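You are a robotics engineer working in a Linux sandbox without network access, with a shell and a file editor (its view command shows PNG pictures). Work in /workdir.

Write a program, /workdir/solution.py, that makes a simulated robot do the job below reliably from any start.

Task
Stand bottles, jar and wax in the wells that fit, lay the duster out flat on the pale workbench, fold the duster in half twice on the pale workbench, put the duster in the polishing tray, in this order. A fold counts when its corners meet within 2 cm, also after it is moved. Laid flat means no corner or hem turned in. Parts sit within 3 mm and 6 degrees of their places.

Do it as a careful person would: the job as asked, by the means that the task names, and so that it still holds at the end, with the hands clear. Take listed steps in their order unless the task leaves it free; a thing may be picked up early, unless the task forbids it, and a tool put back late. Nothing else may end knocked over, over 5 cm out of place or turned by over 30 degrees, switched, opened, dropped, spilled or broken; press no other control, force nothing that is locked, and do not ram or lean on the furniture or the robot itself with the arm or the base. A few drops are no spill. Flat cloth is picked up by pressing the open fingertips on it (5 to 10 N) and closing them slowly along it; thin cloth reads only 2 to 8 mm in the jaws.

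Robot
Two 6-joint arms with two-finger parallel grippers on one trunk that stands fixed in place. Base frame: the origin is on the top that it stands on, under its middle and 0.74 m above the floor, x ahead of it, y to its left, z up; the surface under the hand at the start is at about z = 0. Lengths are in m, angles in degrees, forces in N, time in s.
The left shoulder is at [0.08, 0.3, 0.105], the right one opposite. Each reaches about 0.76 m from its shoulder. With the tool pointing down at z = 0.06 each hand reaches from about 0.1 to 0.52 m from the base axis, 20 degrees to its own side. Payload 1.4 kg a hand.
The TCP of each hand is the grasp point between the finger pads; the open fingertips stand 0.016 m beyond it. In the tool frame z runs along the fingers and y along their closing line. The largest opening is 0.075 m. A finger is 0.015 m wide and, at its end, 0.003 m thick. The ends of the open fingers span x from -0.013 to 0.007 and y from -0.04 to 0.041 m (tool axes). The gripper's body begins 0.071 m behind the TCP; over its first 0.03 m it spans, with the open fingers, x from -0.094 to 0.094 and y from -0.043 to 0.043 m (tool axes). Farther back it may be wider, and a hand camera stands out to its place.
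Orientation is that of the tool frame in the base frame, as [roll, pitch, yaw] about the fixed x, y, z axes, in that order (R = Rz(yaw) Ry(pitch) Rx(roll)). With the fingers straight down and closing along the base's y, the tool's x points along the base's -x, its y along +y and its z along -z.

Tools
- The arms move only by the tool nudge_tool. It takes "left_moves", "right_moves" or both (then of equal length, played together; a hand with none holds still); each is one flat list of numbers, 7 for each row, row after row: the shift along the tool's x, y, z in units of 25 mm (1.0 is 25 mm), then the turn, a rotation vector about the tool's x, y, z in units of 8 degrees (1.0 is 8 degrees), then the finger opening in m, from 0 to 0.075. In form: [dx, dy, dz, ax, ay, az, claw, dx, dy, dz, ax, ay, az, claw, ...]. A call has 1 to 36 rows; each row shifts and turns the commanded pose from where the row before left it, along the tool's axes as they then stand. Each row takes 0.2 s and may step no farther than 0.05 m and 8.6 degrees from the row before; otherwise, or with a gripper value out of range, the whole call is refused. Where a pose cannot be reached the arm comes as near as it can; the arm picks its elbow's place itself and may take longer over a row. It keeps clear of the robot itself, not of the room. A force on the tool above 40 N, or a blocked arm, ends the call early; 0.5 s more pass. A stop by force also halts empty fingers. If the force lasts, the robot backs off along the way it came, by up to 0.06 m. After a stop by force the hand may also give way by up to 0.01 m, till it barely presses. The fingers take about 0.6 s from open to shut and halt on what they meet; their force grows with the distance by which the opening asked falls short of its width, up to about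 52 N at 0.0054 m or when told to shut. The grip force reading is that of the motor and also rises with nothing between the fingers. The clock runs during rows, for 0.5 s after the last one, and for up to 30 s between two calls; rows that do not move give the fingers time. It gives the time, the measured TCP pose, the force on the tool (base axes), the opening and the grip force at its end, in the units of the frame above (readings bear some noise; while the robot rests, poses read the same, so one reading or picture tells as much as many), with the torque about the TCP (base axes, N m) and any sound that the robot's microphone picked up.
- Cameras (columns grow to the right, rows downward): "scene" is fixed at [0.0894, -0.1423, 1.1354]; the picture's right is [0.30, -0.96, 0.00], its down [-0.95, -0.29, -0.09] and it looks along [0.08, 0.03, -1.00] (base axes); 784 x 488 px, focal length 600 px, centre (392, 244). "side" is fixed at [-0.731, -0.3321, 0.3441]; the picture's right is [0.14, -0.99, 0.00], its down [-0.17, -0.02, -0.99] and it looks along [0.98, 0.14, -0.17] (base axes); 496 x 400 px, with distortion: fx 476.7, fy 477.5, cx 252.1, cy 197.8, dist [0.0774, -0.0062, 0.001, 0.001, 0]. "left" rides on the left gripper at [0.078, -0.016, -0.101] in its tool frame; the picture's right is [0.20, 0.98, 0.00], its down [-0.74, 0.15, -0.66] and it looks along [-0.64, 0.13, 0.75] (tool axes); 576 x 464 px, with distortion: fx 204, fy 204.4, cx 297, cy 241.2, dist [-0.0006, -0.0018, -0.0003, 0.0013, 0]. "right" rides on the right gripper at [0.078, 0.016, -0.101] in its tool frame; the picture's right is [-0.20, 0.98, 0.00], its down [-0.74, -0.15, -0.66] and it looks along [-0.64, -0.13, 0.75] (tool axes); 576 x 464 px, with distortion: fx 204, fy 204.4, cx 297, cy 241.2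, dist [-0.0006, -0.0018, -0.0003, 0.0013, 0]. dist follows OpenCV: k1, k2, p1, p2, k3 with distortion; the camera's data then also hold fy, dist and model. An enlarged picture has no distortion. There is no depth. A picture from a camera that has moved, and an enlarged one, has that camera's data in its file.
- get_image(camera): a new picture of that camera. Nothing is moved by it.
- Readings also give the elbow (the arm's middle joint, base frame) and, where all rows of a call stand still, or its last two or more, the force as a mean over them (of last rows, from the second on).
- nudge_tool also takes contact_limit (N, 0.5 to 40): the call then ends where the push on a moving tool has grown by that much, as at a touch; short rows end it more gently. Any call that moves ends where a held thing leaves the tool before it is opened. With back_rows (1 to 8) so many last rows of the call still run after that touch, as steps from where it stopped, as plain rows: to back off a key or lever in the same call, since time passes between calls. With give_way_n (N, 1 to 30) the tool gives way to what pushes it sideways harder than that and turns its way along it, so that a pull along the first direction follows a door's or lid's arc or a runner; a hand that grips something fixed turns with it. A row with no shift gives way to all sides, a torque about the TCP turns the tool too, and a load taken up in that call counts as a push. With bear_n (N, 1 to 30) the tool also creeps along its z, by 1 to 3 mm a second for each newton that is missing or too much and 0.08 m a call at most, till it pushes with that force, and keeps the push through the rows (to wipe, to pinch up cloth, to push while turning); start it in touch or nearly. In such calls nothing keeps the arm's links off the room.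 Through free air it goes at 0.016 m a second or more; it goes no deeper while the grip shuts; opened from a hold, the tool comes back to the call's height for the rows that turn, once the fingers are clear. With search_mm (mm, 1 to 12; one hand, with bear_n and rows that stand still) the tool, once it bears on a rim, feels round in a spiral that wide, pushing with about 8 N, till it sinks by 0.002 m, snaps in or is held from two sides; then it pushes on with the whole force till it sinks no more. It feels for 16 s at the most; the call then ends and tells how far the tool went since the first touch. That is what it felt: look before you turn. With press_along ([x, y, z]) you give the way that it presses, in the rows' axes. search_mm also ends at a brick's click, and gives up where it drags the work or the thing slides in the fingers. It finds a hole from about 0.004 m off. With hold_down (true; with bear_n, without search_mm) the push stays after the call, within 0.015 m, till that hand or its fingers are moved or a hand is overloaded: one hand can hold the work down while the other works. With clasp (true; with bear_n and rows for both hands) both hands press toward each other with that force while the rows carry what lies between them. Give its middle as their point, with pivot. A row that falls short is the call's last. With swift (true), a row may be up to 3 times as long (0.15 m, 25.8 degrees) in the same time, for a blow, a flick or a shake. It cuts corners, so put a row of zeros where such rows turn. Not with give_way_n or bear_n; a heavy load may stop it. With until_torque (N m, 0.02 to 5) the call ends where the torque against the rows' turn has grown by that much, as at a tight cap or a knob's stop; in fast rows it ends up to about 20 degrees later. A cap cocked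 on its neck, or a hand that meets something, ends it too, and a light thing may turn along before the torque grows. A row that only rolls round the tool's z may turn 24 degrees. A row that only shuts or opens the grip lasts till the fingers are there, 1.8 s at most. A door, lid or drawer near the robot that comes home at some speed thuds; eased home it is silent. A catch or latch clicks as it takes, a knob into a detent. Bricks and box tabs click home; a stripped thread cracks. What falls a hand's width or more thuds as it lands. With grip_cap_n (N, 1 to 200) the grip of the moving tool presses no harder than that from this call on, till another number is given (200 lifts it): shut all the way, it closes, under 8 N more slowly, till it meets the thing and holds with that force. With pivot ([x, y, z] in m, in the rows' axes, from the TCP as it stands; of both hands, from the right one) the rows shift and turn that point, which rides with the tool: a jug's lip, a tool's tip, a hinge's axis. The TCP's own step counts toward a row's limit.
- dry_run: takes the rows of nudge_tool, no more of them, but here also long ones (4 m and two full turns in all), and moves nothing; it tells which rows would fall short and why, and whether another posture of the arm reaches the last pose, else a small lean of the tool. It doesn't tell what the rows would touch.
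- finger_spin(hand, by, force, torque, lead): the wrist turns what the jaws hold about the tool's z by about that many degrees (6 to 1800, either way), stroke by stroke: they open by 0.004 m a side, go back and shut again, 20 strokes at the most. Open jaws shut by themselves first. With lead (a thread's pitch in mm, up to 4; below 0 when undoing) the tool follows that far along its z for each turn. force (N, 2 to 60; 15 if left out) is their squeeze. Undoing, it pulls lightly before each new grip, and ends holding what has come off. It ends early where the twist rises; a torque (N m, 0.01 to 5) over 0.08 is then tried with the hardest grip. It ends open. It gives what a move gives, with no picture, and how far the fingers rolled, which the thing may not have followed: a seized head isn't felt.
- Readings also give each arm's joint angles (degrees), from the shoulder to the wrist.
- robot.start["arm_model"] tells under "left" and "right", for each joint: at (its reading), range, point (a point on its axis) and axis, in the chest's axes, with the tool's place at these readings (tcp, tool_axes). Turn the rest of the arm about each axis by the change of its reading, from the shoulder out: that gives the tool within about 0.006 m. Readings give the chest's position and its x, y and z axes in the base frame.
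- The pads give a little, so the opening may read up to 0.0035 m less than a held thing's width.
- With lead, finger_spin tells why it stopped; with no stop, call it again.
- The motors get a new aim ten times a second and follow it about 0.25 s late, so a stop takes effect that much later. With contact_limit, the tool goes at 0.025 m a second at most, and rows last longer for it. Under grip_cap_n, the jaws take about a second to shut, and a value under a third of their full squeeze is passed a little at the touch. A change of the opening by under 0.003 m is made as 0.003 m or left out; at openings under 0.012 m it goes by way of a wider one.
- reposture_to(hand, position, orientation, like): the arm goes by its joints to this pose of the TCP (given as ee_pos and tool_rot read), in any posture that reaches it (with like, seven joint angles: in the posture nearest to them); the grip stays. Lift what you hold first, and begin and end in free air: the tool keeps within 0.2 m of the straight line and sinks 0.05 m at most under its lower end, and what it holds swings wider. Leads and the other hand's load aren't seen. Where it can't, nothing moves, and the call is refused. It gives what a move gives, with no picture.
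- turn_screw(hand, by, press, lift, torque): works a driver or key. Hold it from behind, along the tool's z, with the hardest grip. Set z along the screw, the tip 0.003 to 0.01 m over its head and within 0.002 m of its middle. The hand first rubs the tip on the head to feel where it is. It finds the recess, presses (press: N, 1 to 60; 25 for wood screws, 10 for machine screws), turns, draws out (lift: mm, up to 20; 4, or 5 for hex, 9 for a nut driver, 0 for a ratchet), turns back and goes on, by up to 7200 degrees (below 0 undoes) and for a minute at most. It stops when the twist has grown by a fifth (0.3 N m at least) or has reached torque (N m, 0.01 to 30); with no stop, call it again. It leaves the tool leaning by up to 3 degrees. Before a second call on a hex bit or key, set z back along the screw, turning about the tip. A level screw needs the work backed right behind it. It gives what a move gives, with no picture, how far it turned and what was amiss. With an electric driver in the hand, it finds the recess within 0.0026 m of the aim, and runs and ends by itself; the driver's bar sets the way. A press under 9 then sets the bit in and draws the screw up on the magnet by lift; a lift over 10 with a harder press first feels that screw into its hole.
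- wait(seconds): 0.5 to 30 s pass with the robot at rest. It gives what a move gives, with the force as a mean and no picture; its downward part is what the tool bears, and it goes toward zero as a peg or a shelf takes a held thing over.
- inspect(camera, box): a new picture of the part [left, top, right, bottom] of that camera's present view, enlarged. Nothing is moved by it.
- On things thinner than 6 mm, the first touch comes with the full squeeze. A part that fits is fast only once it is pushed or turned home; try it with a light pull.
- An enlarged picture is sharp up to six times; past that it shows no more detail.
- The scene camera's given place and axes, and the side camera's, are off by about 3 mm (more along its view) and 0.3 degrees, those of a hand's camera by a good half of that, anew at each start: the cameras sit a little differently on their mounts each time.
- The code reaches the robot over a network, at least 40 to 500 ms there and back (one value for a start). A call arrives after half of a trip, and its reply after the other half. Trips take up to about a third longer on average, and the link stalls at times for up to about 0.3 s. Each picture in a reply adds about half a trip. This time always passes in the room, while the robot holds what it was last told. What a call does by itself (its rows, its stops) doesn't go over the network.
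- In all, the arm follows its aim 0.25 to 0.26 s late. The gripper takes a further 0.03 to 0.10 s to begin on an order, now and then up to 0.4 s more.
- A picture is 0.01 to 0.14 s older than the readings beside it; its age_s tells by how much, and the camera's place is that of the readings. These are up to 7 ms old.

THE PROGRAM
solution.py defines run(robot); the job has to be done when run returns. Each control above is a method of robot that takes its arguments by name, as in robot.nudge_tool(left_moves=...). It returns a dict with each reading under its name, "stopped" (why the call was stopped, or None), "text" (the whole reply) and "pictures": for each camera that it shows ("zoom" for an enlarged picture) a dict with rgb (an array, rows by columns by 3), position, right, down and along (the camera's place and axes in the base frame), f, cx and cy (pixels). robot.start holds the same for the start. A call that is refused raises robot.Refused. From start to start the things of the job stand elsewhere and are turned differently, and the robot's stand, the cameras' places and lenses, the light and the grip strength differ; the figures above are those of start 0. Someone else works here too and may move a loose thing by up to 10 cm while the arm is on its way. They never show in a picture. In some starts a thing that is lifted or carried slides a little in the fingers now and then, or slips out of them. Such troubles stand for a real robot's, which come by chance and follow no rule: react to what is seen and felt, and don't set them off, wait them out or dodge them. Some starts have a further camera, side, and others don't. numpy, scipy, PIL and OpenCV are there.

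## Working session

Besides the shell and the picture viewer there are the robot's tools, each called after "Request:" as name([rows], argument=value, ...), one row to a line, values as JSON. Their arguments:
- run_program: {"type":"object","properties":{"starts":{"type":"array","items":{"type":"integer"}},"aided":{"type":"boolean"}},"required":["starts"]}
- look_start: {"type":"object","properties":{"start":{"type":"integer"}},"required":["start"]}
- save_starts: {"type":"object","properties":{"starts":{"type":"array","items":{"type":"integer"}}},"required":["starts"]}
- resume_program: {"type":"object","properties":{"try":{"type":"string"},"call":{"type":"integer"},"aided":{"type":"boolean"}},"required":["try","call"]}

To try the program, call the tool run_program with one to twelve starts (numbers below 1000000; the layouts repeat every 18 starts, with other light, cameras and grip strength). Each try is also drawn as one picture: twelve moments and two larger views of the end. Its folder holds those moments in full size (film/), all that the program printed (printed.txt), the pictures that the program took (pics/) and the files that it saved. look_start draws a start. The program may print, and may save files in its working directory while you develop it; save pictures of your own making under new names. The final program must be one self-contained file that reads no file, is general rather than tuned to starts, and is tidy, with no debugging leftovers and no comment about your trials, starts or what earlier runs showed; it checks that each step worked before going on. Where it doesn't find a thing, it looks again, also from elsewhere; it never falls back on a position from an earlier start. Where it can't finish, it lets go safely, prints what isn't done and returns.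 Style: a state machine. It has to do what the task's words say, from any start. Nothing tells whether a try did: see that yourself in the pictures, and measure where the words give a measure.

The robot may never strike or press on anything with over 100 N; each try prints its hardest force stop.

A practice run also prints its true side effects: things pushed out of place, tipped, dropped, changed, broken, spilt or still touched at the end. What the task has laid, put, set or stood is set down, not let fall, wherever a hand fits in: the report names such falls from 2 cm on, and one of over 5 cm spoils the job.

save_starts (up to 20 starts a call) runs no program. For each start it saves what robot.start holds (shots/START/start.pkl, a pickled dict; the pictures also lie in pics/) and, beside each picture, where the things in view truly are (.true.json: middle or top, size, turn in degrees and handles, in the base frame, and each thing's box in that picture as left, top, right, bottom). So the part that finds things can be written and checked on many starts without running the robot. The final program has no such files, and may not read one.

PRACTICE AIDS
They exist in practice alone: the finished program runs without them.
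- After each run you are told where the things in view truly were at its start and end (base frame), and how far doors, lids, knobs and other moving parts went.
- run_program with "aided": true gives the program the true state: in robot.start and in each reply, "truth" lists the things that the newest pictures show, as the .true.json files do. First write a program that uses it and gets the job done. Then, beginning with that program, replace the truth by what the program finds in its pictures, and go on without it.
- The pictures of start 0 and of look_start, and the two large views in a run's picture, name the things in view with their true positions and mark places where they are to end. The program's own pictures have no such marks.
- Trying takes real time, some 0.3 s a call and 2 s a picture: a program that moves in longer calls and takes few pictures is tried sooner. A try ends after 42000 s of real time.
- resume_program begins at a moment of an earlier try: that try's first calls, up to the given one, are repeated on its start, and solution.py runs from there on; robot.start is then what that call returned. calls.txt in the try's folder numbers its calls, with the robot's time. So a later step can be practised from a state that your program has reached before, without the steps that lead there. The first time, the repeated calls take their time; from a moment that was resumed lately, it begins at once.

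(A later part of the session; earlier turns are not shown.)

```bash
cd /workdir; cat parts/80_spread.py parts/60_cloth.py
```

```text
# --------------------------------------------------------- spreading the duster

PINCH, TAUT, NEAR_HEM = 0.05, 0.37, 0.145


def bar(middle, z, span, yaws, turn=0.0, leans=(0, 0)):
    """A station for both hands, a span apart on a line that is turned from the y axis."""
    return [vec(middle + side * span / 2 * toward(90 + turn), z, yaw + turn, lean)
            for side, yaw, lean in zip((1, -1), yaws, leans)]


class Pair:
    """Two pinches and the way on which they lift the cloth until it hangs across the robot's front."""

    def __init__(self, pinches, turn, centre_y):
        self.pinches, self.turn, self.centre_y = pinches, turn, centre_y
        self.yaws = [pinch.yaw - turn for pinch in pinches]
        line = pinches[0].end - pinches[1].end
        self.span = np.linalg.norm(line) - 0.004
        middle, goal, slant = pinches[1].end + line / 2, vec(0.37, centre_y), wrap(heading(line) - 90)
        self.lift = [bar(middle + (goal - middle) * t, 0.06 + 0.2 * t, self.span, [y + (turn - slant) * (1 - t) for y in self.yaws],
                         slant * (1 - t), [pinch.lean * (1 - t) for pinch in pinches]) for t in np.linspace(0, 1, 5)]

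    def at(self, x, z):
        return bar(vec(x, self.centre_y), z, self.span, self.yaws)


class Spreader:
    """Gets the duster flat by lifting it again and again by two tips of its outline and laying it out."""

    def __init__(self, hands):
        self.hands, self.room, self.rig = hands, hands.room, hands.rig
        self.random = np.random.default_rng(0)
        self.centre_y = 0.03 * self.room.open_side
        self.laid_outward = False

    def tip_pinches(self, arm, outline, tip, turn):
        """The pinches that an arm can make at a tip, each with its cost."""
        options = []
        for yaw, cost in ((-90, 0), (-45, 0.5), (0, 0.7), (45, 1.2)):
            yaw = turn + arm.side * yaw
            spot, closing = outline.spot(tip, yaw, PINCH), toward(yaw + 90)
            if spot is not None:
                drift = PINCH / 2 * np.clip(2 * closing @ toward(tip.inward), -1, 1) * closing
                options += [(cost + abs(pinch.lean) / 30 + dist(spot, tip.place) / 0.02, pinch)
                            for pinch in self.hands.pinches(arm, spot, yaw, PINCH, drift)]
        return options

    def plan_pair(self, outline, stretch):
        """The best way for the two hands to take a stretch by its ends, or None."""
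        hands, options = self.hands, []
        for tips in (stretch.ends, stretch.ends[::-1]):
            turn = wrap(heading(tips[0].place - tips[1].place) - 90)
            if abs(turn) < 110:
                choices = [self.tip_pinches(arm, outline, tip, turn) for arm, tip in zip(self.rig.arms, tips)]
                cost = abs(turn) / 45 + 2 * (outline.share > 0.8) * (stretch.outward @ toward(turn) > 0)
                options += [(a + b + cost, turn, left, right) for (a, left), (b, right) in itertools.product(*choices)]
        options = (option for option in sorted(options, key=lambda option: option[0]) if hands.apart(option[2:]))
        for _, turn, *pinches in itertools.islice(options, 4):
            pair = Pair(pinches, turn, self.centre_y)
            try:
                hands.course(self.rig.arms, [[vec(p.end, 0.01, p.yaw, p.lean) for p in pinches], *pair.lift, pair.at(0.24, 0.03)])
                return pair
            except Setback:
                continue
        return None

    def step(self, outline):
        """Lift and lay the duster once, in the way that promises most."""
        def merit(stretch):
            return stretch.merit - 2 * self.laid_outward * stretch.outward[0] + self.random.normal(0, 0.2)

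        for stretch in sorted(outline.stretches(), key=merit, reverse=True)[:10]:
            pair = self.plan_pair(outline, stretch)
            if pair:
                self.laid_outward = False
                flipped = stretch.outward @ toward(pair.turn) > 0
                self.hands.take(pair.pinches)
                self.hang(pair)
                if flipped and outline.share > 0.7 and pair.span > 0.28:
                    return self.lay_outward(pair)
                return self.lay_inward(pair, not flipped and pair.span > 0.26)
        self.laid_outward = False
        return self.toss(outline)

    def hang(self, pair):
        """Lift the cloth, draw it taut between the hands, and shake it out."""
        hands, arms = self.hands, self.rig.arms
        hands.carry(arms, [*pair.lift, pair.at(0.43, 0.42)])
        reached = pair.span
        while reached > pair.span - 0.015 and pair.span < TAUT:
            pair.span += 0.025
            hands.carry(arms, [pair.at(0.43, 0.42)])
            reached = dist(arms[0].tip(), arms[1].tip())
        pair.span = reached + 0.004
        hands.carry(arms, [pair.at(0.43, 0.42)])
        hands.shake(arms, 3)

    def lay_outward(self, pair):
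        """Lay the cloth away from the robot, which leaves its free hem flat and near."""
        end = min(self.room.front - 0.04, 0.56)
        stations = (0.29, 0.36), (0.28, 0.325), (0.42, 0.25), (end, 0.1), (end, 0.02)
        self.hands.carry(self.rig.arms, [pair.at(*station) for station in stations])
        self.hands.let_go(self.rig.arms)
        self.laid_outward = True

    def lay_inward(self, pair, gently):
        """Draw the cloth toward the robot, over the bench's edge if there is one, which opens what is folded under."""
        hands, arms, front = self.hands, self.rig.arms, self.room.front
        end = NEAR_HEM + PINCH + 0.008
        stations = [(front + 0.06, 0.35), (front + 0.07, 0.2), (front - 0.05, 0.1), (front - 0.15, 0.06)]
        if front > 0.64:
            stations = [(0.63, 0.36), (0.63, 0.325), (0.42, 0.21)]
        hands.carry(arms, [pair.at(*station) for station in (*stations, (end + 0.07, 0.045))])
        landing = gently and hands.together(*(
            hands.pinches(arm, at[:2] - drift, at[3], PINCH, drift) for arm, at, pinch in zip(arms, pair.at(end, 0), pair.pinches)
            for drift in [(rot_z(-pair.turn) @ pinch.drift)[:2]]))
        if landing:
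            self.land(landing)
        else:
            hands.carry(arms, [pair.at(end, 0.015)])
            hands.let_go(arms)

    def land(self, pinches):
        """Set held corners down so that they point the right way, unroll them, and draw the hem straight."""
        rig, arms = self.rig, self.rig.arms

        def pose(pinch, back, z, tilt):
            poses = ((vec(pinch.end + [back, 0], z) - R @ FINGERTIP, R) for R in (rot_y(t) @ pinch.R for t in range(tilt, -1, -4)))
            return next((pose for pose in poses if slack(pinch.arm.joints_for(*pose)) > 2), pinch.pose(z, 1))

        stations = (0.022, 0.035, 28), (0.012, 0.01, 28), (0, 0.007, 0)
        self.hands.run(arms, lines(arms, [[pose(pinch, *station) for pinch in pinches] for station in stations], 0.01, 5))
        self.hands.undo(pinches)
        rig.follow(arms, [[(p + [-0.015, arm.side * 0.008, 0], R) for arm in arms for p, R in [arm.aimed()]]], step=0.005,
                   bear_n=5, press_along=downward(pinches))
        rig.rise(arms, 0.04)
        overhang = NEAR_HEM + SIDE + 0.008 - self.room.front
        if overhang > 0.004:
            self.draw_in(vec(-overhang, -0.4 * overhang * self.room.open_side))

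    def draw_in(self, way):
        """Slide the flat cloth toward the robot, where the bench is too short for it."""
        both = self.hands.together(*(
            [pinch for yaw in (0, -45, -90) for pinch in self.hands.pinches(
                arm, vec(NEAR_HEM + 0.05, self.centre_y + arm.side * 0.12), arm.side * yaw, 0.04, way)] for arm in self.rig.arms))
        if both:
            self.hands.push(both)

    def toss(self, outline):
        """Lift the duster with one hand, shake it out, and lay it down between the arms."""
        hands, side = self.hands, 1 if outline.middle[1] > -0.1 * self.room.open_side else -1
        arm = self.rig.arms[side < 0]
        room_for_fingers = np.minimum(outline.depth[outline.mask], 0.03) + np.minimum(self.room.grid.read(self.room.clutter_gap, outline.cells), 0.1) / 3
        merits = room_for_fingers + self.random.uniform(0, 0.006, len(outline.cells))
        pinches = (pinch for spot in outline.cells[np.argsort(-merits)[:4000:40]] for turn in (0, 45, -45, 90, -90)
                   for pinch in hands.pinches(arm, spot, arm.bearing(spot) + turn, 0.06))
        pinch = next(pinches, None)
        if pinch is None:
            raise Setback("no place on the duster is within reach")
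        hands.take([pinch])
        roll, start = pinch.yaw - arm.bearing(pinch.spot), pinch.spot
        raised = arm.axis[:2] + max(arm.radius(start), 0.3) * toward(arm.bearing(start))

        def station(place, z):
            return [vec(place, z, arm.bearing(place) + roll, 0)]

        swing = [arm.axis[:2] + 0.42 * toward(angle) for angle in np.linspace(arm.bearing(start), -50 * side, 5)]
        hands.carry([arm], [[vec(start, 0.12, pinch.yaw, pinch.lean)], station(raised, 0.33), *(station(place, 0.55) for place in swing)])
        hands.shake([arm], 3)
        hands.carry([arm], [station(vec(0.33, self.centre_y + y * side), z) for y, z in ((-0.12, 0.5), (-0.11, 0.3), (0.14, 0.03))])
        hands.let_go([arm])



# ------------------------------------------------------------ seeing the duster

SIDE = 0.356


class Tip:
    """A pointed place of the duster's outline, with the directions of its two flanks."""

    def __init__(self, index, place, rays):
        self.index, self.place, self.rays = index, place, rays
        self.inward = heading(rays[0] + rays[1])
        self.angle = abs(wrap(heading(rays[0]) - heading(rays[1])))


class Stretch:
    """A fairly straight part of the outline between two tips, and how well it lies along the weave."""

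    def __init__(self, ends, outward, bulge, along_weave):
        self.ends, self.outward, self.bulge, self.along_weave = ends, outward, bulge, along_weave
        self.length = dist(ends[0].place, ends[1].place)
        self.middle = (ends[0].place + ends[1].place) / 2
        self.merit = (min(self.length, 0.34) / 0.1 + 2 * along_weave - bulge / 0.02
                      - sum(abs(tip.angle - 90) for tip in ends) / 60 - max(self.length - 0.37, 0) / 0.03)


class Outline:
    """The duster as one picture shows it, laid out on the bench."""

    def __init__(self, cam, grid, searched, blocked, level=0.003):
        self.grid, places = grid, grid.places()
        self.rgb, seen = grid.picture(cam, level)
        self.seen = seen & (sample(blocked, project(cam, np.dstack([places, 0 * seen]))) == 0)
        cloth = (yellower_than_wood(self.rgb, self.seen) > 0.23) & seen & searched
        labels, _ = ndimage.label(ndimage.binary_opening(cloth, iterations=2))
        self.mask = ndimage.binary_fill_holes(labels == 1 + np.argmax(np.bincount(labels.ravel(), minlength=2)[1:]))
        self.share = self.mask.sum() * grid.cell ** 2 / SIDE ** 2
        if self.share < 0.015:
            raise Setback("the duster is not to be seen")
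        contour = max(cv2.findContours(self.mask.astype(np.uint8), cv2.RETR_EXTERNAL, cv2.CHAIN_APPROX_NONE)[0], key=len)
        self.rim = grid.place(contour[:, 0, ::-1])
        self.cells = places[self.mask]
        self.middle = self.cells.mean(0)
        self.depth = ndimage.distance_transform_edt(self.mask) * grid.cell
        self.in_view = grid.read(ndimage.binary_erosion(self.seen, iterations=int(0.008 / grid.cell)), self.rim)

    def tips(self):
        """The outline's pointed places that lie in plain view."""
        disc = np.hypot(*(np.indices((41, 41)) - 20)) * self.grid.cell < 0.025
        angles = 360 * self.grid.read(cv2.filter2D(self.mask.astype(np.float32), -1, disc / disc.sum()), self.rim) - 8
        tips = []
        for k in np.flatnonzero((angles == ndimage.minimum_filter1d(angles, 31, mode="wrap")) & (angles < 145) & self.in_view):
            flanks = [self.rim[(k + way * np.arange(5, 28)) % len(self.rim)] for way in (1, -1)]
            middles = [flank.mean(0) for flank in flanks]
            rays = [np.linalg.svd(flank - middle)[2][0] for flank, middle in zip(flanks, middles)]
            rays = [ray * np.sign(ray @ (middle - self.rim[k])) for ray, middle in zip(rays, middles)]
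            apex = middles[0] + rays[0] * np.linalg.lstsq(np.transpose(rays), middles[1] - middles[0], rcond=None)[0][0]
            if all(dist(self.rim[k], tip.place) > 0.015 for tip in tips):
                tips.append(Tip(k, apex if dist(apex, self.rim[k]) < 0.007 else self.rim[k], rays))
        return tips

    def weave(self):
        """For each cell, the strength of the red check line through it times e to the 4i(its heading)."""
        red = tints(self.rgb, 1.2)[1]
        xx, xy, yy = (cv2.Sobel(red, cv2.CV_32F, 2 - k, k, ksize=5) for k in (2, 1, 0))
        bend = (xx - yy + 2j * xy)[self.mask]
        strength = np.minimum(abs(bend), np.maximum(-(xx + yy)[self.mask], 0)) * (self.depth[self.mask] > 0.006)
        return np.maximum(strength - 2 * np.median(abs(bend)), 0) * np.exp(2j * np.angle(bend))

    def stretches(self):
        weave, found = self.weave(), []
        for a, b in itertools.permutations(self.tips(), 2):
            along, length = unit(b.place - a.place), dist(a.place, b.place)
            across = np.array([-along[1], along[0]])
            bulge = abs((np.roll(self.rim, -a.index, 0)[:(b.index - a.index) % len(self.rim) + 1] - a.place) @ across).max()
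            if length > 0.11 and bulge < 0.06:
                run, depth = ((self.cells - a.place) @ np.column_stack([along, across])).T
                lines = weave[(run > 0) & (run < length) & (abs(depth) < 0.06)]
                match = (lines.sum() * np.exp(-4j * np.radians(heading(along)))).real / (abs(lines).sum() + 1e-9)
                found.append(Stretch((a, b), across * np.sign((a.place - self.middle) @ across), bulge, match))
        return found

    def on_check_line(self, place, along):
        """The place moved sideways onto the red line that runs near it for some way along a direction."""
        offsets, across = np.arange(-0.014, 0.0141, 0.0005), toward(heading(along) + 90)
        places = place + offsets[:, None, None] * across + np.linspace(-0.005, 0.025, 15)[:, None] * along
        redness = sample(tints(self.rgb, 0.8)[1], self.grid.index(places)[..., ::-1] + 0.5).mean(1)
        return place + offsets[redness.argmax()] * across

    def edge_from(self, place, inward):
        """Where the cloth begins on a line through a place near its edge."""
        line = place + np.arange(-0.02, 0.03, 0.001)[:, None] * inward
        return line[self.grid.read(self.mask, line).argmax()]

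    def spot(self, tip, yaw, width):
        """The place nearest to a tip where both open fingers come down on cloth, or None."""
        near = self.cells[np.linalg.norm(self.cells - tip.place, axis=1) < 0.06]
        soles = np.array([side * width / 2 * toward(yaw + 90) + end * 0.005 * toward(yaw) for side in (-1, 1) for end in (-1, 1)])
        near = near[self.grid.read(self.depth, near[:, None] + soles).min(1) > 0.008]
        return near[np.linalg.norm(near - tip.place, axis=1).argmin()] if len(near) else None


class Sheet:
    """The four-sided figure that fits an outline best, and how far the outline strays from it."""

    def __init__(self, outline):
        rim = outline.rim
        centre, self.size, turn = cv2.minAreaRect(rim.astype(np.float32))
        corners = cv2.boxPoints((centre, self.size, turn)).astype(float)
        for _ in range(2):
            sides = []
            for a, b in zip(corners, np.roll(corners, -1, 0)):
                run, off = (rim - a) @ unit(b - a) / dist(a, b), (rim - a) @ toward(heading(b - a) + 90)
                near = rim[(run > 0.08) & (run < 0.92) & (abs(off) < 0.04)]
                line = cv2.fitLine((1000 * (near if len(near) > 10 else np.array([a, b]))).astype(np.float32), cv2.DIST_L1, 0, 0.01, 0.01)
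                dx, dy, x, y = line.ravel()
                sides.append(vec(-dy, dx, (dy * x - dx * y) / 1000))
            crossings = np.cross(np.roll(sides, 1, 0), sides)
            corners = crossings[:, :2] / crossings[:, 2:]
        self.corners, following = corners, np.roll(corners, -1, 0)
        self.lengths = np.linalg.norm(following - corners, axis=1)
        self.midpoints = (corners + following) / 2
        border = np.vstack([corners + (following - corners) * t for t in np.linspace(0, 1, 100)])
        gaps = np.linalg.norm(border[:, None] - rim, axis=2)
        self.stray = max(gaps.min(0).max(), gaps.min(1).max())
        self.whole, self.middle = outline.in_view.all(), corners.mean(0)

    def ends(self, way):
        """The midpoints of the two opposite sides that lie hindmost and foremost in a direction."""
        k = np.argmin(self.midpoints @ way)
        return self.midpoints[k], self.midpoints[k - 2]

    def fits(self, long, short, under, over, stray):
        """Whether it is a rectangle of these sides, within so much under and over, and the outline keeps to it."""
        excess = np.sort(self.lengths) - [short, short, long, long]
        return bool(self.whole and excess.min() > -under and excess.max() < over and self.stray < stray)


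def outline_in(room, cam, low, high, cell=0.0015, level=0.003):
    """The outline of the duster within a rectangle of the bench, or None."""
    grid = Grid(low, high, cell)
    cells = np.dstack([grid.places(), np.full(grid.shape, level)]).reshape(-1, 3)
    behind = [hidden_by(cells, cam["position"], t.foot, t.radius + 0.007, t.height + 0.004) for t in room.tray.containers]
    searched = ((cells[:, 0] < room.front + 0.04) & ~np.any(behind, 0)).reshape(grid.shape)
    blocked = room.arm_mask(cam) if cam["position"][2] > OVERHEAD else finger_mask(cam["rgb"])
    try:
        return Outline(cam, grid, searched, blocked, level)
    except Setback:
        return None


def search_duster(room):
    """The duster's rough outline, sought over all the bench: from above, past the arms, then with the hand cameras."""
    rig, bench = room.rig, ((-0.1, -0.9), (0.75, 0.9), 0.004, 0.015)

    def views():
        yield rig.picture("scene")
        room.clear_view(np.vstack([patch((0.1, y - 0.15), (0.45, y + 0.15)) for y in (-0.55, 0.55)]))
        yield rig.picture("scene")
        for y, arm in itertools.product((0.55, 0.1), rig.arms):
            yield look_at(room, arm, patch((0.1, arm.side * y - 0.15), (0.45, arm.side * y + 0.15)))

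    for cam in views():
        outline = outline_in(room, cam, *bench)
        if outline:
            return outline
    raise Setback("the duster is not to be seen")


def see_duster(room, low, high, level=0.003):
    """The duster's outline, from an enlarged picture of where it should lie, or else of where it is found."""
    rig, low, high = room.rig, vec(low), vec(high)
    for _ in range(3):
        room.clear_view(patch(low, high))
        cam = rig.close_up("scene", rig.scene, patch(low - 0.03, high + 0.03))
        room.survey(cam)
        outline = outline_in(room, cam, low - 0.03, high + 0.03, level=level)
        rim = (outline or search_duster(room)).rim
        if outline and outline.in_view.all():
            return outline
        covered = outline and (rim.min(0) > low).all() and (rim.max(0) < high).all()
        low, high = rim.min(0) - 0.04, rim.max(0) + 0.04
        if covered:
            break
    arm = rig.arms[0 if rim[:, 1].mean() > 0 else 1]
    other = outline_in(room, look_at(room, arm, patch(low, high)), low - 0.03, high + 0.03, level=level)
    if other and (other.in_view.all() or not outline):
        return other
    if not outline:
        raise Setback("the duster is not to be seen")
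    return outline
```

```bash
cd /workdir; cat dev/w.py
```

```text
"""dev wrapper round the real program: logs, overlays, checkpoints"""
from h import *
import core
from core import *
import traceback
class G: rec=None; job=None; t0=time.time(); stop=None
def log(*a):
    with open('log.txt','a') as f: print(G.rec.n if G.rec else '',*a,file=f)
def mm(a): return str(np.rint(1000*np.asarray(a,float)).astype(int).tolist()).replace(' ','')
def corners():
    d=G.rec.truth.get('duster',{}); return np.array(d.get('own_corners',np.zeros((4,3))))
def gaps():
    C=corners(); return [int(1000*dist(C[i],C[j])) for i,j in itertools.combinations(range(4),2)]
class QuietRec(Rec):
    def __getattr__(s,name):
        if name.startswith('__'): raise AttributeError(name)
        def call(**k):
            rep=getattr(s.r,name)(**k); s.n+=1; s.note(rep); s.last=rep
            if s.save and name in('get_image','inspect'):
                c=list(rep['pictures'].values())[0]; f=f"v{s.n:04d}_{k['camera']}{'z' if name=='inspect' else ''}"
                cv2.imwrite(f+'.png',c['rgb'][...,::-1])
                json.dump({**{a:(b.tolist() if hasattr(b,'tolist') else b) for a,b in c.items() if a!='rgb'},'truth':rep.get('truth'),'r':s.readings},open(f+'.json','w'))
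            if name in('nudge_tool','wait'):
                odd=[l for l in rep['text'].split('\n') if l.strip() and not l.startswith(('clock','left_','right_','chest','left joints','right joints','stops so far'))]
                if odd: log('   !',' | '.join(odd)[:260])
                s.readings={a:b for a,b in rep.items() if a.startswith(('left','right'))}
            return rep
        return call
def wrap_fn(owner,name,after=None,before=None):
    f=getattr(owner,name)
    def g(*a,**k):
        if before: before(*a,**k)
        r=f(*a,**k)
        if after: after(r,*a,**k)
        return r
    g.__name__=name; setattr(owner,name,g)
def overlay(o,*a,**k):
    d=G.rec.truth.get('duster',{}); g=o.grid; im=o.rgb[::-1,::-1,::-1].copy()
    def uv(q): i=g.index(q); return (int(g.shape[1]-1-i[1]),int(g.shape[0]-1-i[0]))
    for k,q in enumerate(d.get('own_corners',[])): cv2.circle(im,uv(q),3,(255,0,0),1); cv2.putText(im,str(k),uv(q),0,0.5,(255,0,0),1)
    for t in o.tips(): cv2.line(im,uv(t.place),uv(t.place+0.02*toward(t.inward)),(0,0,255),1)
    try: s=Sheet(o); fit=f'{mm(s.lengths)} stray {1000*s.stray:.0f} whole {int(s.whole)}'
    except Exception as e: fit=repr(e)
    G.last=(f'o{G.rec.n:04d}.png',im,uv); cv2.imwrite(G.last[0],im)
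    log('see',mm(corners()),d.get('lies_open'),'top',d.get('top_z'),'share %.2f'%o.share,fit,gaps())
def note_take(H,P,*a,**k):
    C=corners(); log('take',[(p.arm.name[0],mm(p.spot),int(p.yaw),p.lean,'c%d:%d'%(np.linalg.norm(C[:,:2]-p.spot,axis=1).argmin(),1000*np.linalg.norm(C[:,:2]-p.spot,axis=1).min())) for p in P])
    if hasattr(G,'last'):
        f,im,uv=G.last
        for p in P:
            a,b=(uv(p.spot+k*p.width/2*toward(p.yaw+90)) for k in(1,-1)); cv2.line(im,a,b,(0,150,0) if p.arm.side>0 else (150,0,150),2)
        cv2.imwrite(f,im)
def install():
    wrap_fn(core,'see_duster',overlay)
    wrap_fn(Hands,'take',lambda r,H,P,*a,**k:log('  widths',[p.arm.reading('width') for p in P]),note_take)
    wrap_fn(Spreader,'lay_outward',before=lambda s,p:log('  outward span %.3f turn %d'%(p.span,p.turn)))
    wrap_fn(Spreader,'lay_inward',before=lambda s,p,*g:log('  inward',*g,'span %.3f turn %d'%(p.span,p.turn)))
    wrap_fn(Errand,'run',before=lambda e:log('errand',e.thing.name,e.arm.name,e.lean,np.round(e.yaws),len(e.stops)))
    wrap_fn(Errand,'insert',lambda r,e:log('  insert',r,mm(e.arm.pose()[0]-e.pose(e.room.tray.well(e.thing),0)[0]),e.arm.reading('width')))
    wrap_fn(Container,'fit_top',lambda r,t,cam,l,top:log('  top',mm(r[0]-top[:2]),'%.2f'%r[1]) if cam['position'][2]<0.5 else 0)
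    wrap_fn(core,'find_containers',lambda r,room:log('wells',[mm((t.foot-room.tray.well(t))[:2]) for t in room.tray.containers],mm(room.tray.middle),'%.0f'%room.tray.yaw))
    wrap_fn(core,'slide_tray',lambda r,room,g,*a:log('slid',mm(room.tray.middle),'%.0f'%room.tray.yaw,'front %.3f'%room.front))
    def peek(tag):
        def f(r,F,*a,**k):
            rig=F.rig; at=np.mean([a.tip() for a in rig.arms if a.tip()[2]<0.25],0)
            pts=np.array([vec(at[:2]+[a*.13,b*.13],z) for a in(-1,1) for b in(-1,1) for z in(0,at[2]+0.03)])
            if 'side' in G.rec.start['pictures']: rig.close_up('side',G.rec.start['pictures']['side'],pts)
            else: rig.close_up('scene',rig.scene,pts)
            log(' ',tag,[a.reading('width') for a in rig.arms],[mm(a.tip()) for a in rig.arms],mm(corners()),gaps())
        return f
    for n in('ruck','grip_hem'): wrap_fn(Folder,n,peek(n))
    wrap_fn(Folder,'release',peek('released'),lambda F,*a:peek('laid')(0,F))
    wrap_fn(Hands,'push',before=lambda H,P:log('push',[(mm(p.spot),mm(p.drift[:2]),p.yaw,p.lean) for p in P]))
    wrap_fn(Spreader,'toss',before=lambda *a:log('toss'))
    for name in STATES:
        def make(name,f=getattr(Job,name)):
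            def g(job):
                G.job=job; rec=job.rig.robot; job.rig.robot=None
                pickle.dump((job,name,rec.n,rec.truth),open(f'ck{rec.n:04d}.pkl','wb')); job.rig.robot=rec
                log('==',name,'t=%.0f wall %.0f cpu %.0f'%(rec.clock,time.time()-G.t0,time.process_time()))
                if name==G.stop: return 'done'
                try: return f(job)
                except Exception as e:
                    log('  XX',repr(e),'<',' < '.join(fr.name for fr in traceback.extract_tb(e.__traceback__)[::-1] if fr.name!='g')); raise
            g.__name__=name; return g
        setattr(Job,name,make(name))
def fresh(robot,stop=None,**limits):
    for k,v in limits.items(): STATES[k]=(v,STATES[k][1])
    G.rec=QuietRec(robot); G.stop=stop; install(); core.run(G.rec); log('end')
def load_job(robot,run,n):
    job,name,n,tr=pickle.load(open(f'/workdir/runs/{run}/ck{n:04d}.pkl','rb')); G.rec=job.rig.robot=QuietRec(robot,n); G.rec.truth=tr; G.job=job
    return job,name
def go(job,state,stop=None,**limits):
    """the program's own loop from a state on"""
    G.stop=stop; entered=dict.fromkeys(STATES,0)
    while state!='done':
        entered[state]+=1
        if entered[state]>limits.get(state,STATES[state][0]): log('limit',state); break
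        try: state=getattr(job,state)()
        except (Setback,G.rec.r.Refused) as t: job.let_go()
    log('end')
```

```bash
cd /workdir; cat parts/20_arm.py; cat dev/dry.py; grep -E "hang|out|laid|released|touch" runs/092_start9/log.txt runs/099_start9/log.txt | cut -c1-260
```

```text
# ---------------------------------------------------------------------- arms

UPPER_ARM, FOREARM, FOREARM_BEND, WRIST = 0.264, 0.2523, 13.76, 0.0738
WRIST_TO_TCP = np.array([0.044, 0.0, 0.1667])
FINGERTIP = np.array([-0.003, 0.0, 0.016])
JOINT_LOW = np.array([-140.0, -80.0, 26.0, -83.0, -80.0, -113.0])
JOINT_HIGH = np.array([140.0, 112.0, 168.0, 83.0, 80.0, 113.0])
OPEN = 0.075
# Spread of the errors that an arm is calibrated for: joint zeros (degrees), base shift (mm),
# base tilt (degrees), elbow sag (degrees per metre of lever), camera mount (mm, degrees).
ERROR_SPREAD = vec([0.4, 0.5, 1.0, 3, 2.5, 3], [10, 8, 3], [0.25, 0.25], [2.0], [1.7] * 3, [0.2] * 3)


def chain(axis, q):
    """TCP, tool axes and the places of shoulder, elbow, wrist and hand for joint angles q."""
    turn = rot_z(q[0])
    shoulder = axis + 0.02 * turn[:, 0]
    elbow = shoulder + UPPER_ARM * turn @ rot_y(q[1])[:, 2]
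    wrist = elbow + FOREARM * turn @ rot_y(q[1] + q[2] - FOREARM_BEND)[:, 2]
    pitch = turn @ rot_y(q[1] + q[2] + q[3])
    hand = wrist + WRIST * pitch[:, 2]
    R = pitch @ rot_x(q[4]) @ rot_z(q[5])
    return hand + R @ WRIST_TO_TCP, R, (shoulder, elbow, wrist, hand)


def solve_chain(axis, p, R):
    """Joint angles for a pose; where it is too far, the elbow's angle lies beyond its limit."""
    hand = p - R @ WRIST_TO_TCP - axis
    yaw = heading(hand)
    local = rot_z(-yaw) @ R
    swing = np.degrees(np.arcsin(np.clip(-local[1, 2], -1, 1)))
    pitch = wrap(heading([local[2, 2], local[0, 2]]) - 120) + 120
    roll = heading((rot_x(-swing) @ rot_y(-pitch) @ local)[:, 0])
    out, up = vec(np.hypot(hand[0], hand[1]) - 0.02, hand[2]) - WRIST * toward(pitch)[::-1]
    cosine = (out ** 2 + up ** 2 - UPPER_ARM ** 2 - FOREARM ** 2) / (2 * UPPER_ARM * FOREARM)
    bend = np.degrees(np.arccos(np.clip(cosine, -1, 1))) - 200 * max(cosine - 1, 0)
    shoulder = heading([up, out]) - heading(vec(UPPER_ARM, 0) + FOREARM * toward(bend))
    return vec(yaw, shoulder, bend + FOREARM_BEND, pitch - shoulder - bend - FOREARM_BEND, swing, roll)


def slack(q):
    """Degrees that the nearest joint has left to its limit."""
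    return float(min((q - JOINT_LOW).min(), (JOINT_HIGH - q).min()))


class Arm:
    """One arm, commanded in true poses; its calibration turns them into motor poses."""

    def __init__(self, rig, name):
        self.rig, self.name = rig, name
        self.side = 1 if name == "left" else -1
        self.axis = np.array([0.06, 0.3 * self.side, 0.105])
        self.errors = np.zeros(len(ERROR_SPREAD))
        self.sightings = []
        self.calibrated = self.holding = self.fell_short = False
        self.attitude = 0.0, 0.0
        self.width = min(self.reading("width"), OPEN)
        self.aim = p, R = self.motor_pose()
        self.camera = carried(rig.reply["pictures"][name], R.T, -R.T @ p)
        self.rest = None, None

    def reading(self, what):
        return self.rig.reply[f"{self.name}_{what}"]

    def motor_pose(self):
        roll, pitch, yaw = self.reading("tool_rot")
        return vec(self.reading("ee_pos")), rot_z(yaw) @ rot_y(pitch) @ rot_x(roll)

    def motor_joints(self, pose=None):
        return solve_chain(self.axis, *(pose or self.motor_pose()))

    def bearing(self, place):
        return heading(np.asarray(place)[:2] - self.axis[:2])

    def radius(self, place):
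        return dist(np.asarray(place)[:2], self.axis[:2])

    @staticmethod
    def joint_errors(q, errors):
        lever = FOREARM * np.sin(np.radians(q[1] + q[2] - FOREARM_BEND)) + 0.1 * np.sin(np.radians(q[1:4].sum()))
        return errors[:6] + vec(0, 0, errors[11] * (lever - 0.25), 0, 0, 0)

    def true_pose(self, q, errors=None):
        errors = self.errors if errors is None else errors
        p, R, _ = chain(self.axis, q + self.joint_errors(q, errors))
        tilt = rot(vec(errors[9:11], 0))
        return self.axis + tilt @ (p - self.axis) + errors[6:9] / 1000, tilt @ R

    def joints_for(self, p, R):
        untilt = rot(vec(-self.errors[9:11], 0))
        q = solve_chain(self.axis, self.axis + untilt @ (p - self.errors[6:9] / 1000 - self.axis), untilt @ R)
        return q - self.joint_errors(q, self.errors)

    def pose(self):
        return self.true_pose(self.motor_joints())

    def aimed(self):
        return self.true_pose(self.motor_joints(self.aim))

    def tip(self):
        p, R = self.pose()
        return p + R @ FINGERTIP

    def raised(self, height):
        """The aimed pose with the fingertips higher, pitched outward if the arm needs that."""
        p, R = self.aimed()
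        tip, across = p + R @ FINGERTIP + height * UP, vec(toward(self.bearing(p) - 90), 0)
        poses = [(tip - axes @ FINGERTIP, axes) for axes in (rot(across * pitch) @ R for pitch in range(0, 31, 2))]
        return max(poses, key=lambda pose: min(slack(self.joints_for(*pose)), 2))

    def true_camera(self, cam, q, errors=None):
        """A picture of this hand's camera with the camera put where it truly was."""
        errors = self.errors if errors is None else errors
        p0, R0, _ = chain(self.axis, q)
        p, R = self.true_pose(q, errors)
        turn = R @ rot(errors[15:18]) @ R0.T
        offset = R0.T @ (cam["position"] - p0) + errors[12:15] / 1000
        return carried(cam, turn, p + R @ offset - turn @ cam["position"])

    def learn(self, cam, q, seen, covariance):
        """Add a measured place of the hand camera and fit the arm's errors to all so far."""
        bare = [{k: c[k] for k in ("position", "right", "down", "along")} for c in (cam, seen)]
        weight = np.linalg.inv(np.linalg.cholesky(covariance + np.diag([0.6] * 3 + [0.04] * 3)))
        self.sightings.append((bare[0], q, bare[1], weight))
        self.errors = least_squares(self.misfit, self.errors, loss="soft_l1", f_scale=2.0,
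                                    x_scale=ERROR_SPREAD).x

    def misfit(self, errors):
        parts = [errors / ERROR_SPREAD]
        for cam, q, seen, weight in self.sightings:
            model = self.true_camera(cam, q, errors)
            turn = sum(np.outer(model[k], seen[k]) for k in ("right", "down", "along"))
            parts.append(weight @ vec(1000 * (model["position"] - seen["position"]), rotvec(turn)))
        return np.concatenate(parts)

    def spheres(self, q, width):
        """Centres and radii of balls that enclose the arm; the fingers' ten come first."""
        p, R = self.true_pose(q)
        shoulder, elbow, wrist, hand = chain(self.axis, q)[2]
        crank = elbow + 0.06 * rot_z(q[0]) @ rot_y(q[1] + q[2] - 90)[:, 2]
        finger = [(-0.003, 0.002, 0.008, 0.008), (-0.012, 0.005, -0.012, 0.014), (-0.008, 0.01, -0.036, 0.015),
                  (-0.04, 0.01, -0.035, 0.016), (-0.078, 0.01, -0.05, 0.016)]
        balls = [(x, s * (width / 2 + y), z, r) for x, y, z, r in finger for s in (-1, 1)]
        balls += [(x, y, -0.08, 0.026) for x in (-0.02, -0.07) for y in (-0.02, 0.02)]
        balls += [(0.085, -0.016 * self.side, -0.105, 0.02), (0.035, 0, -0.115, 0.015), (-0.044, 0, -0.12, 0.035)]
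        balls = np.array(balls)
        motor = hand - 0.066 * rot_z(q[0]) @ rot_y(q[1:4].sum())[:, 0]
        links = [motor, hand, wrist, elbow, crank]
        links += [a + (b - a) * t for a, b in ((shoulder, elbow), (crank, wrist)) for t in (0.25, 0.5, 0.75)]
        return (np.vstack([p + balls[:, :3] @ R.T, links]),
                vec(balls[:, 3], 0.043, 0.045, 0.05, 0.055, 0.045, [0.04] * 6))

    def resting_spheres(self):
        if self.rest[0] is not self.aim:
            self.rest = self.aim, self.spheres(self.motor_joints(self.aim), OPEN)
        return self.rest[1]

    def sweep(self, q0, q1):
        """Joint angles, one set for each row, along a straight line in joint space."""
        poses = [chain(self.axis, q0 + (q1 - q0) * k / 8)[:2] for k in range(9)]
        longest = max(max(dist(a[0], b[0]) / 0.044, np.linalg.norm(rotvec(a[1].T @ b[1])) / 8)
                      for a, b in zip(poses, poses[1:]))
        count = int(max(1, np.ceil(8 * longest)))
        return [q0 + (q1 - q0) * k / count for k in range(1, count + 1)]

    def rows(self, path, widths):
        rows, (p0, R0) = [], self.aim
        for q, self.width in zip(path, widths):
            p1, R1, _ = chain(self.axis, q)
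            rows += vec(R0.T @ (p1 - p0) / 0.025, rotvec(R0.T @ R1) / 8, self.width).tolist()
            p0, R0 = p1, R1
        return rows

    def note_aim(self, path, options):
        """Keep track of the commanded pose, which a stop or a press leaves off the path's end."""
        text, (now, axes) = self.rig.reply["text"], self.motor_pose()
        p, R = chain(self.axis, path[-1])[:2]
        if "the measured one" in text:
            p, R = now, axes
        elif self.rig.reply["stopped"] or "search_mm" in options:
            p, R = now, min((chain(self.axis, q) for q in path), key=lambda pose: dist(pose[0], now))[1]
        elif "bear_n" in options:
            p = vec(p[:2], now[2])
        self.aim, self.fell_short = (p, R), f"{self.name} hand out of reach" in text and dist(p, now) > 0.015

    def play(self, path, width=None, **options):
        return self.rig.play([self], [path], width, **options)

    def follow(self, poses, **options):
        return self.rig.follow([self], [[pose] for pose in poses], **options)

    def shift(self, by, **options):
        return self.rig.shift([self], by, **options)

    def hold(self, width=None, rows=1, **options):
        return self.rig.hold([self], width, rows, **options)

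    def settle(self, p, R):
        self.rig.settle([self], [(p, R)])


def lines(arms, stations, step, turn):
    """For each arm the joint angles, row by row, along straight lines through its poses."""
    paths, last = [[] for _ in arms], [arm.aimed() for arm in arms]
    for poses in stations:
        moves = [(p1 - p0, rotvec(R0.T @ R1)) for (p0, R0), (p1, R1) in zip(last, poses)]
        count = int(np.ceil(max(max(np.linalg.norm(d) / step, np.linalg.norm(w) / turn, 1) for d, w in moves)))
        for arm, path, (p, R), (d, w) in zip(arms, paths, last, moves):
            path += [arm.joints_for(p + d * k / count, R @ rot(w * k / count)) for k in range(1, count + 1)]
        last = poses
    return paths


class Rig:
    """The robot's calls, with the last readings kept."""

    def __init__(self, robot):
        self.robot, self.reply = robot, robot.start
        self.scene = robot.start["pictures"]["scene"]
        self.arms = [Arm(self, "left"), Arm(self, "right")]

    def other(self, arm):
        return self.arms[arm is self.arms[0]]

    def play(self, arms, paths, width=None, **options):
        """Run joint paths of equal length together; gives why they were stopped, or None."""
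        if any(min(map(slack, path)) < min(slack(arm.motor_joints(arm.aim)), 0) - 2 for arm, path in zip(arms, paths)):
            raise Setback("a pose on the way is out of reach")
        widths = [np.broadcast_to(arm.width if width is None else width, len(paths[0])) for arm in arms]
        for first in range(0, len(paths[0]), 36):
            parts = [path[first:first + 36] for path in paths]
            moves = {f"{arm.name}_moves": arm.rows(part, w[first:]) for arm, part, w in zip(arms, parts, widths)}
            self.reply = self.robot.nudge_tool(**moves, **options)
            for arm, part in zip(arms, parts):
                arm.note_aim(part, options)
            if self.reply["stopped"]:
                return self.reply["stopped"]
        return "a hand fell short of its pose" if any(arm.fell_short for arm in arms) else None

    def follow(self, arms, stations, step=0.04, turn=7.5, **options):
        return self.play(arms, lines(arms, stations, step, turn), **options)

    def shift(self, arms, by, **options):
        return self.follow(arms, [[(p + by, R) for p, R in (arm.aimed() for arm in arms)]], **options)

    def rise(self, arms, height, **options):
        return self.follow(arms, [[arm.raised(height) for arm in arms]], step=0.015, **options)

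    def hold(self, arms, width=None, rows=1, **options):
        """Stand still, with a new opening if one is given."""
        return self.play(arms, [[arm.motor_joints(arm.aim)] * rows for arm in arms], width, **options)

    def settle(self, arms, poses, within=0.001):
        """Take out what the soft joints leave between the tools and their poses."""
        for _ in range(3):
            if all(dist(p, now) < within and np.linalg.norm(rotvec(axes.T @ R)) < 700 * within
                   for (p, R), (now, axes) in zip(poses, (arm.pose() for arm in arms))):
                break
            for arm in arms:
                arm.aim = arm.motor_pose()
            if self.follow(arms, [poses]):
                break

    def picture(self, camera):
        return self.robot.get_image(camera=camera)["pictures"][camera]

    def close_up(self, camera, view, points, pad=4):
        """An enlarged picture of the part of a view that holds the points."""
        size = np.array(view["rgb"].shape[1::-1])
        pixels = project(view, points)
        low = np.clip(pixels.min(0) - pad, 0, size - 24)
        high = np.clip(pixels.max(0) + pad, low + 24, size)
        return self.robot.inspect(camera=camera, box=[int(v) for v in (*low, *high)])["pictures"]["zoom"]

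"""run solution.py against the fake robot from a checkpoint"""
from rp import *
import f2,runpy
def start(robot,run,n):
    job,name,f=resume(run,n); G.side={'side':job.rig.scene}; G.rec.start['pictures']={'scene':job.rig.scene}; install(); return job
f2.start=start
if os.path.exists('/tmp/off/log.txt'): os.remove('/tmp/off/log.txt')
t=time.time(); runpy.run_path('/workdir/solution.py')['run'](None); print('%.0f s cpu, %d rows'%(time.time()-t,G.rec.r.rows))
runs/092_start9/log.txt:373   laid [0.0029, 0.0026] ['[361,29,13]', '[225,26,16]'] [[366,180,1],[369,169,1],[374,162,1],[369,169,6]] [11, 19, 12, 8, 5, 9]
runs/092_start9/log.txt:375   released [0.0298, 0.0301] ['[364,-50,62]', '[224,-49,71]'] [[366,182,1],[369,170,1],[374,163,1],[369,170,7]] [12, 20, 13, 8, 6, 10]
runs/092_start9/log.txt:432   laid [0.0029, 0.0029] ['[383,-219,31]', '[254,-218,21]'] [[414,-92,10],[413,-92,9],[418,-95,7],[413,-96,14]] [1, 5, 5, 6, 6, 8]
runs/092_start9/log.txt:434   released [0.0266, 0.0266] ['[382,-239,93]', '[253,-239,85]'] [[414,-92,10],[413,-92,9],[418,-95,7],[413,-96,14]] [1, 5, 5, 6, 6, 8]
runs/099_start9/log.txt:369   hang [0.0019, 0.0016] ['[374,25,186]', '[218,24,180]'] [[377,25,24],[379,25,25],[385,10,30],[371,50,36]] [2, 18, 28, 16, 28, 42]
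runs/099_start9/log.txt:371   out [0.0019, 0.0016] ['[375,266,179]', '[216,263,173]'] [[380,282,19],[380,279,20],[388,263,23],[374,289,31]] [3, 20, 15, 18, 16, 30]
runs/099_start9/log.txt:373   touch [0.0019, 0.0016] ['[375,170,136]', '[218,170,126]'] [[387,234,1],[385,221,2],[390,210,1],[380,227,5]] [13, 24, 10, 12, 8, 20]
runs/099_start9/log.txt:375   laid [0.0019, 0.0016] ['[374,26,19]', '[219,25,10]'] [[382,183,1],[382,172,1],[388,162,1],[376,173,6]] [11, 21, 12, 11, 7, 17]
runs/099_start9/log.txt:377   released [0.0298, 0.0298] ['[374,-34,72]', '[219,-36,64]'] [[381,183,1],[382,172,1],[388,162,1],[376,173,7]] [11, 22, 12, 11, 8, 17]
```

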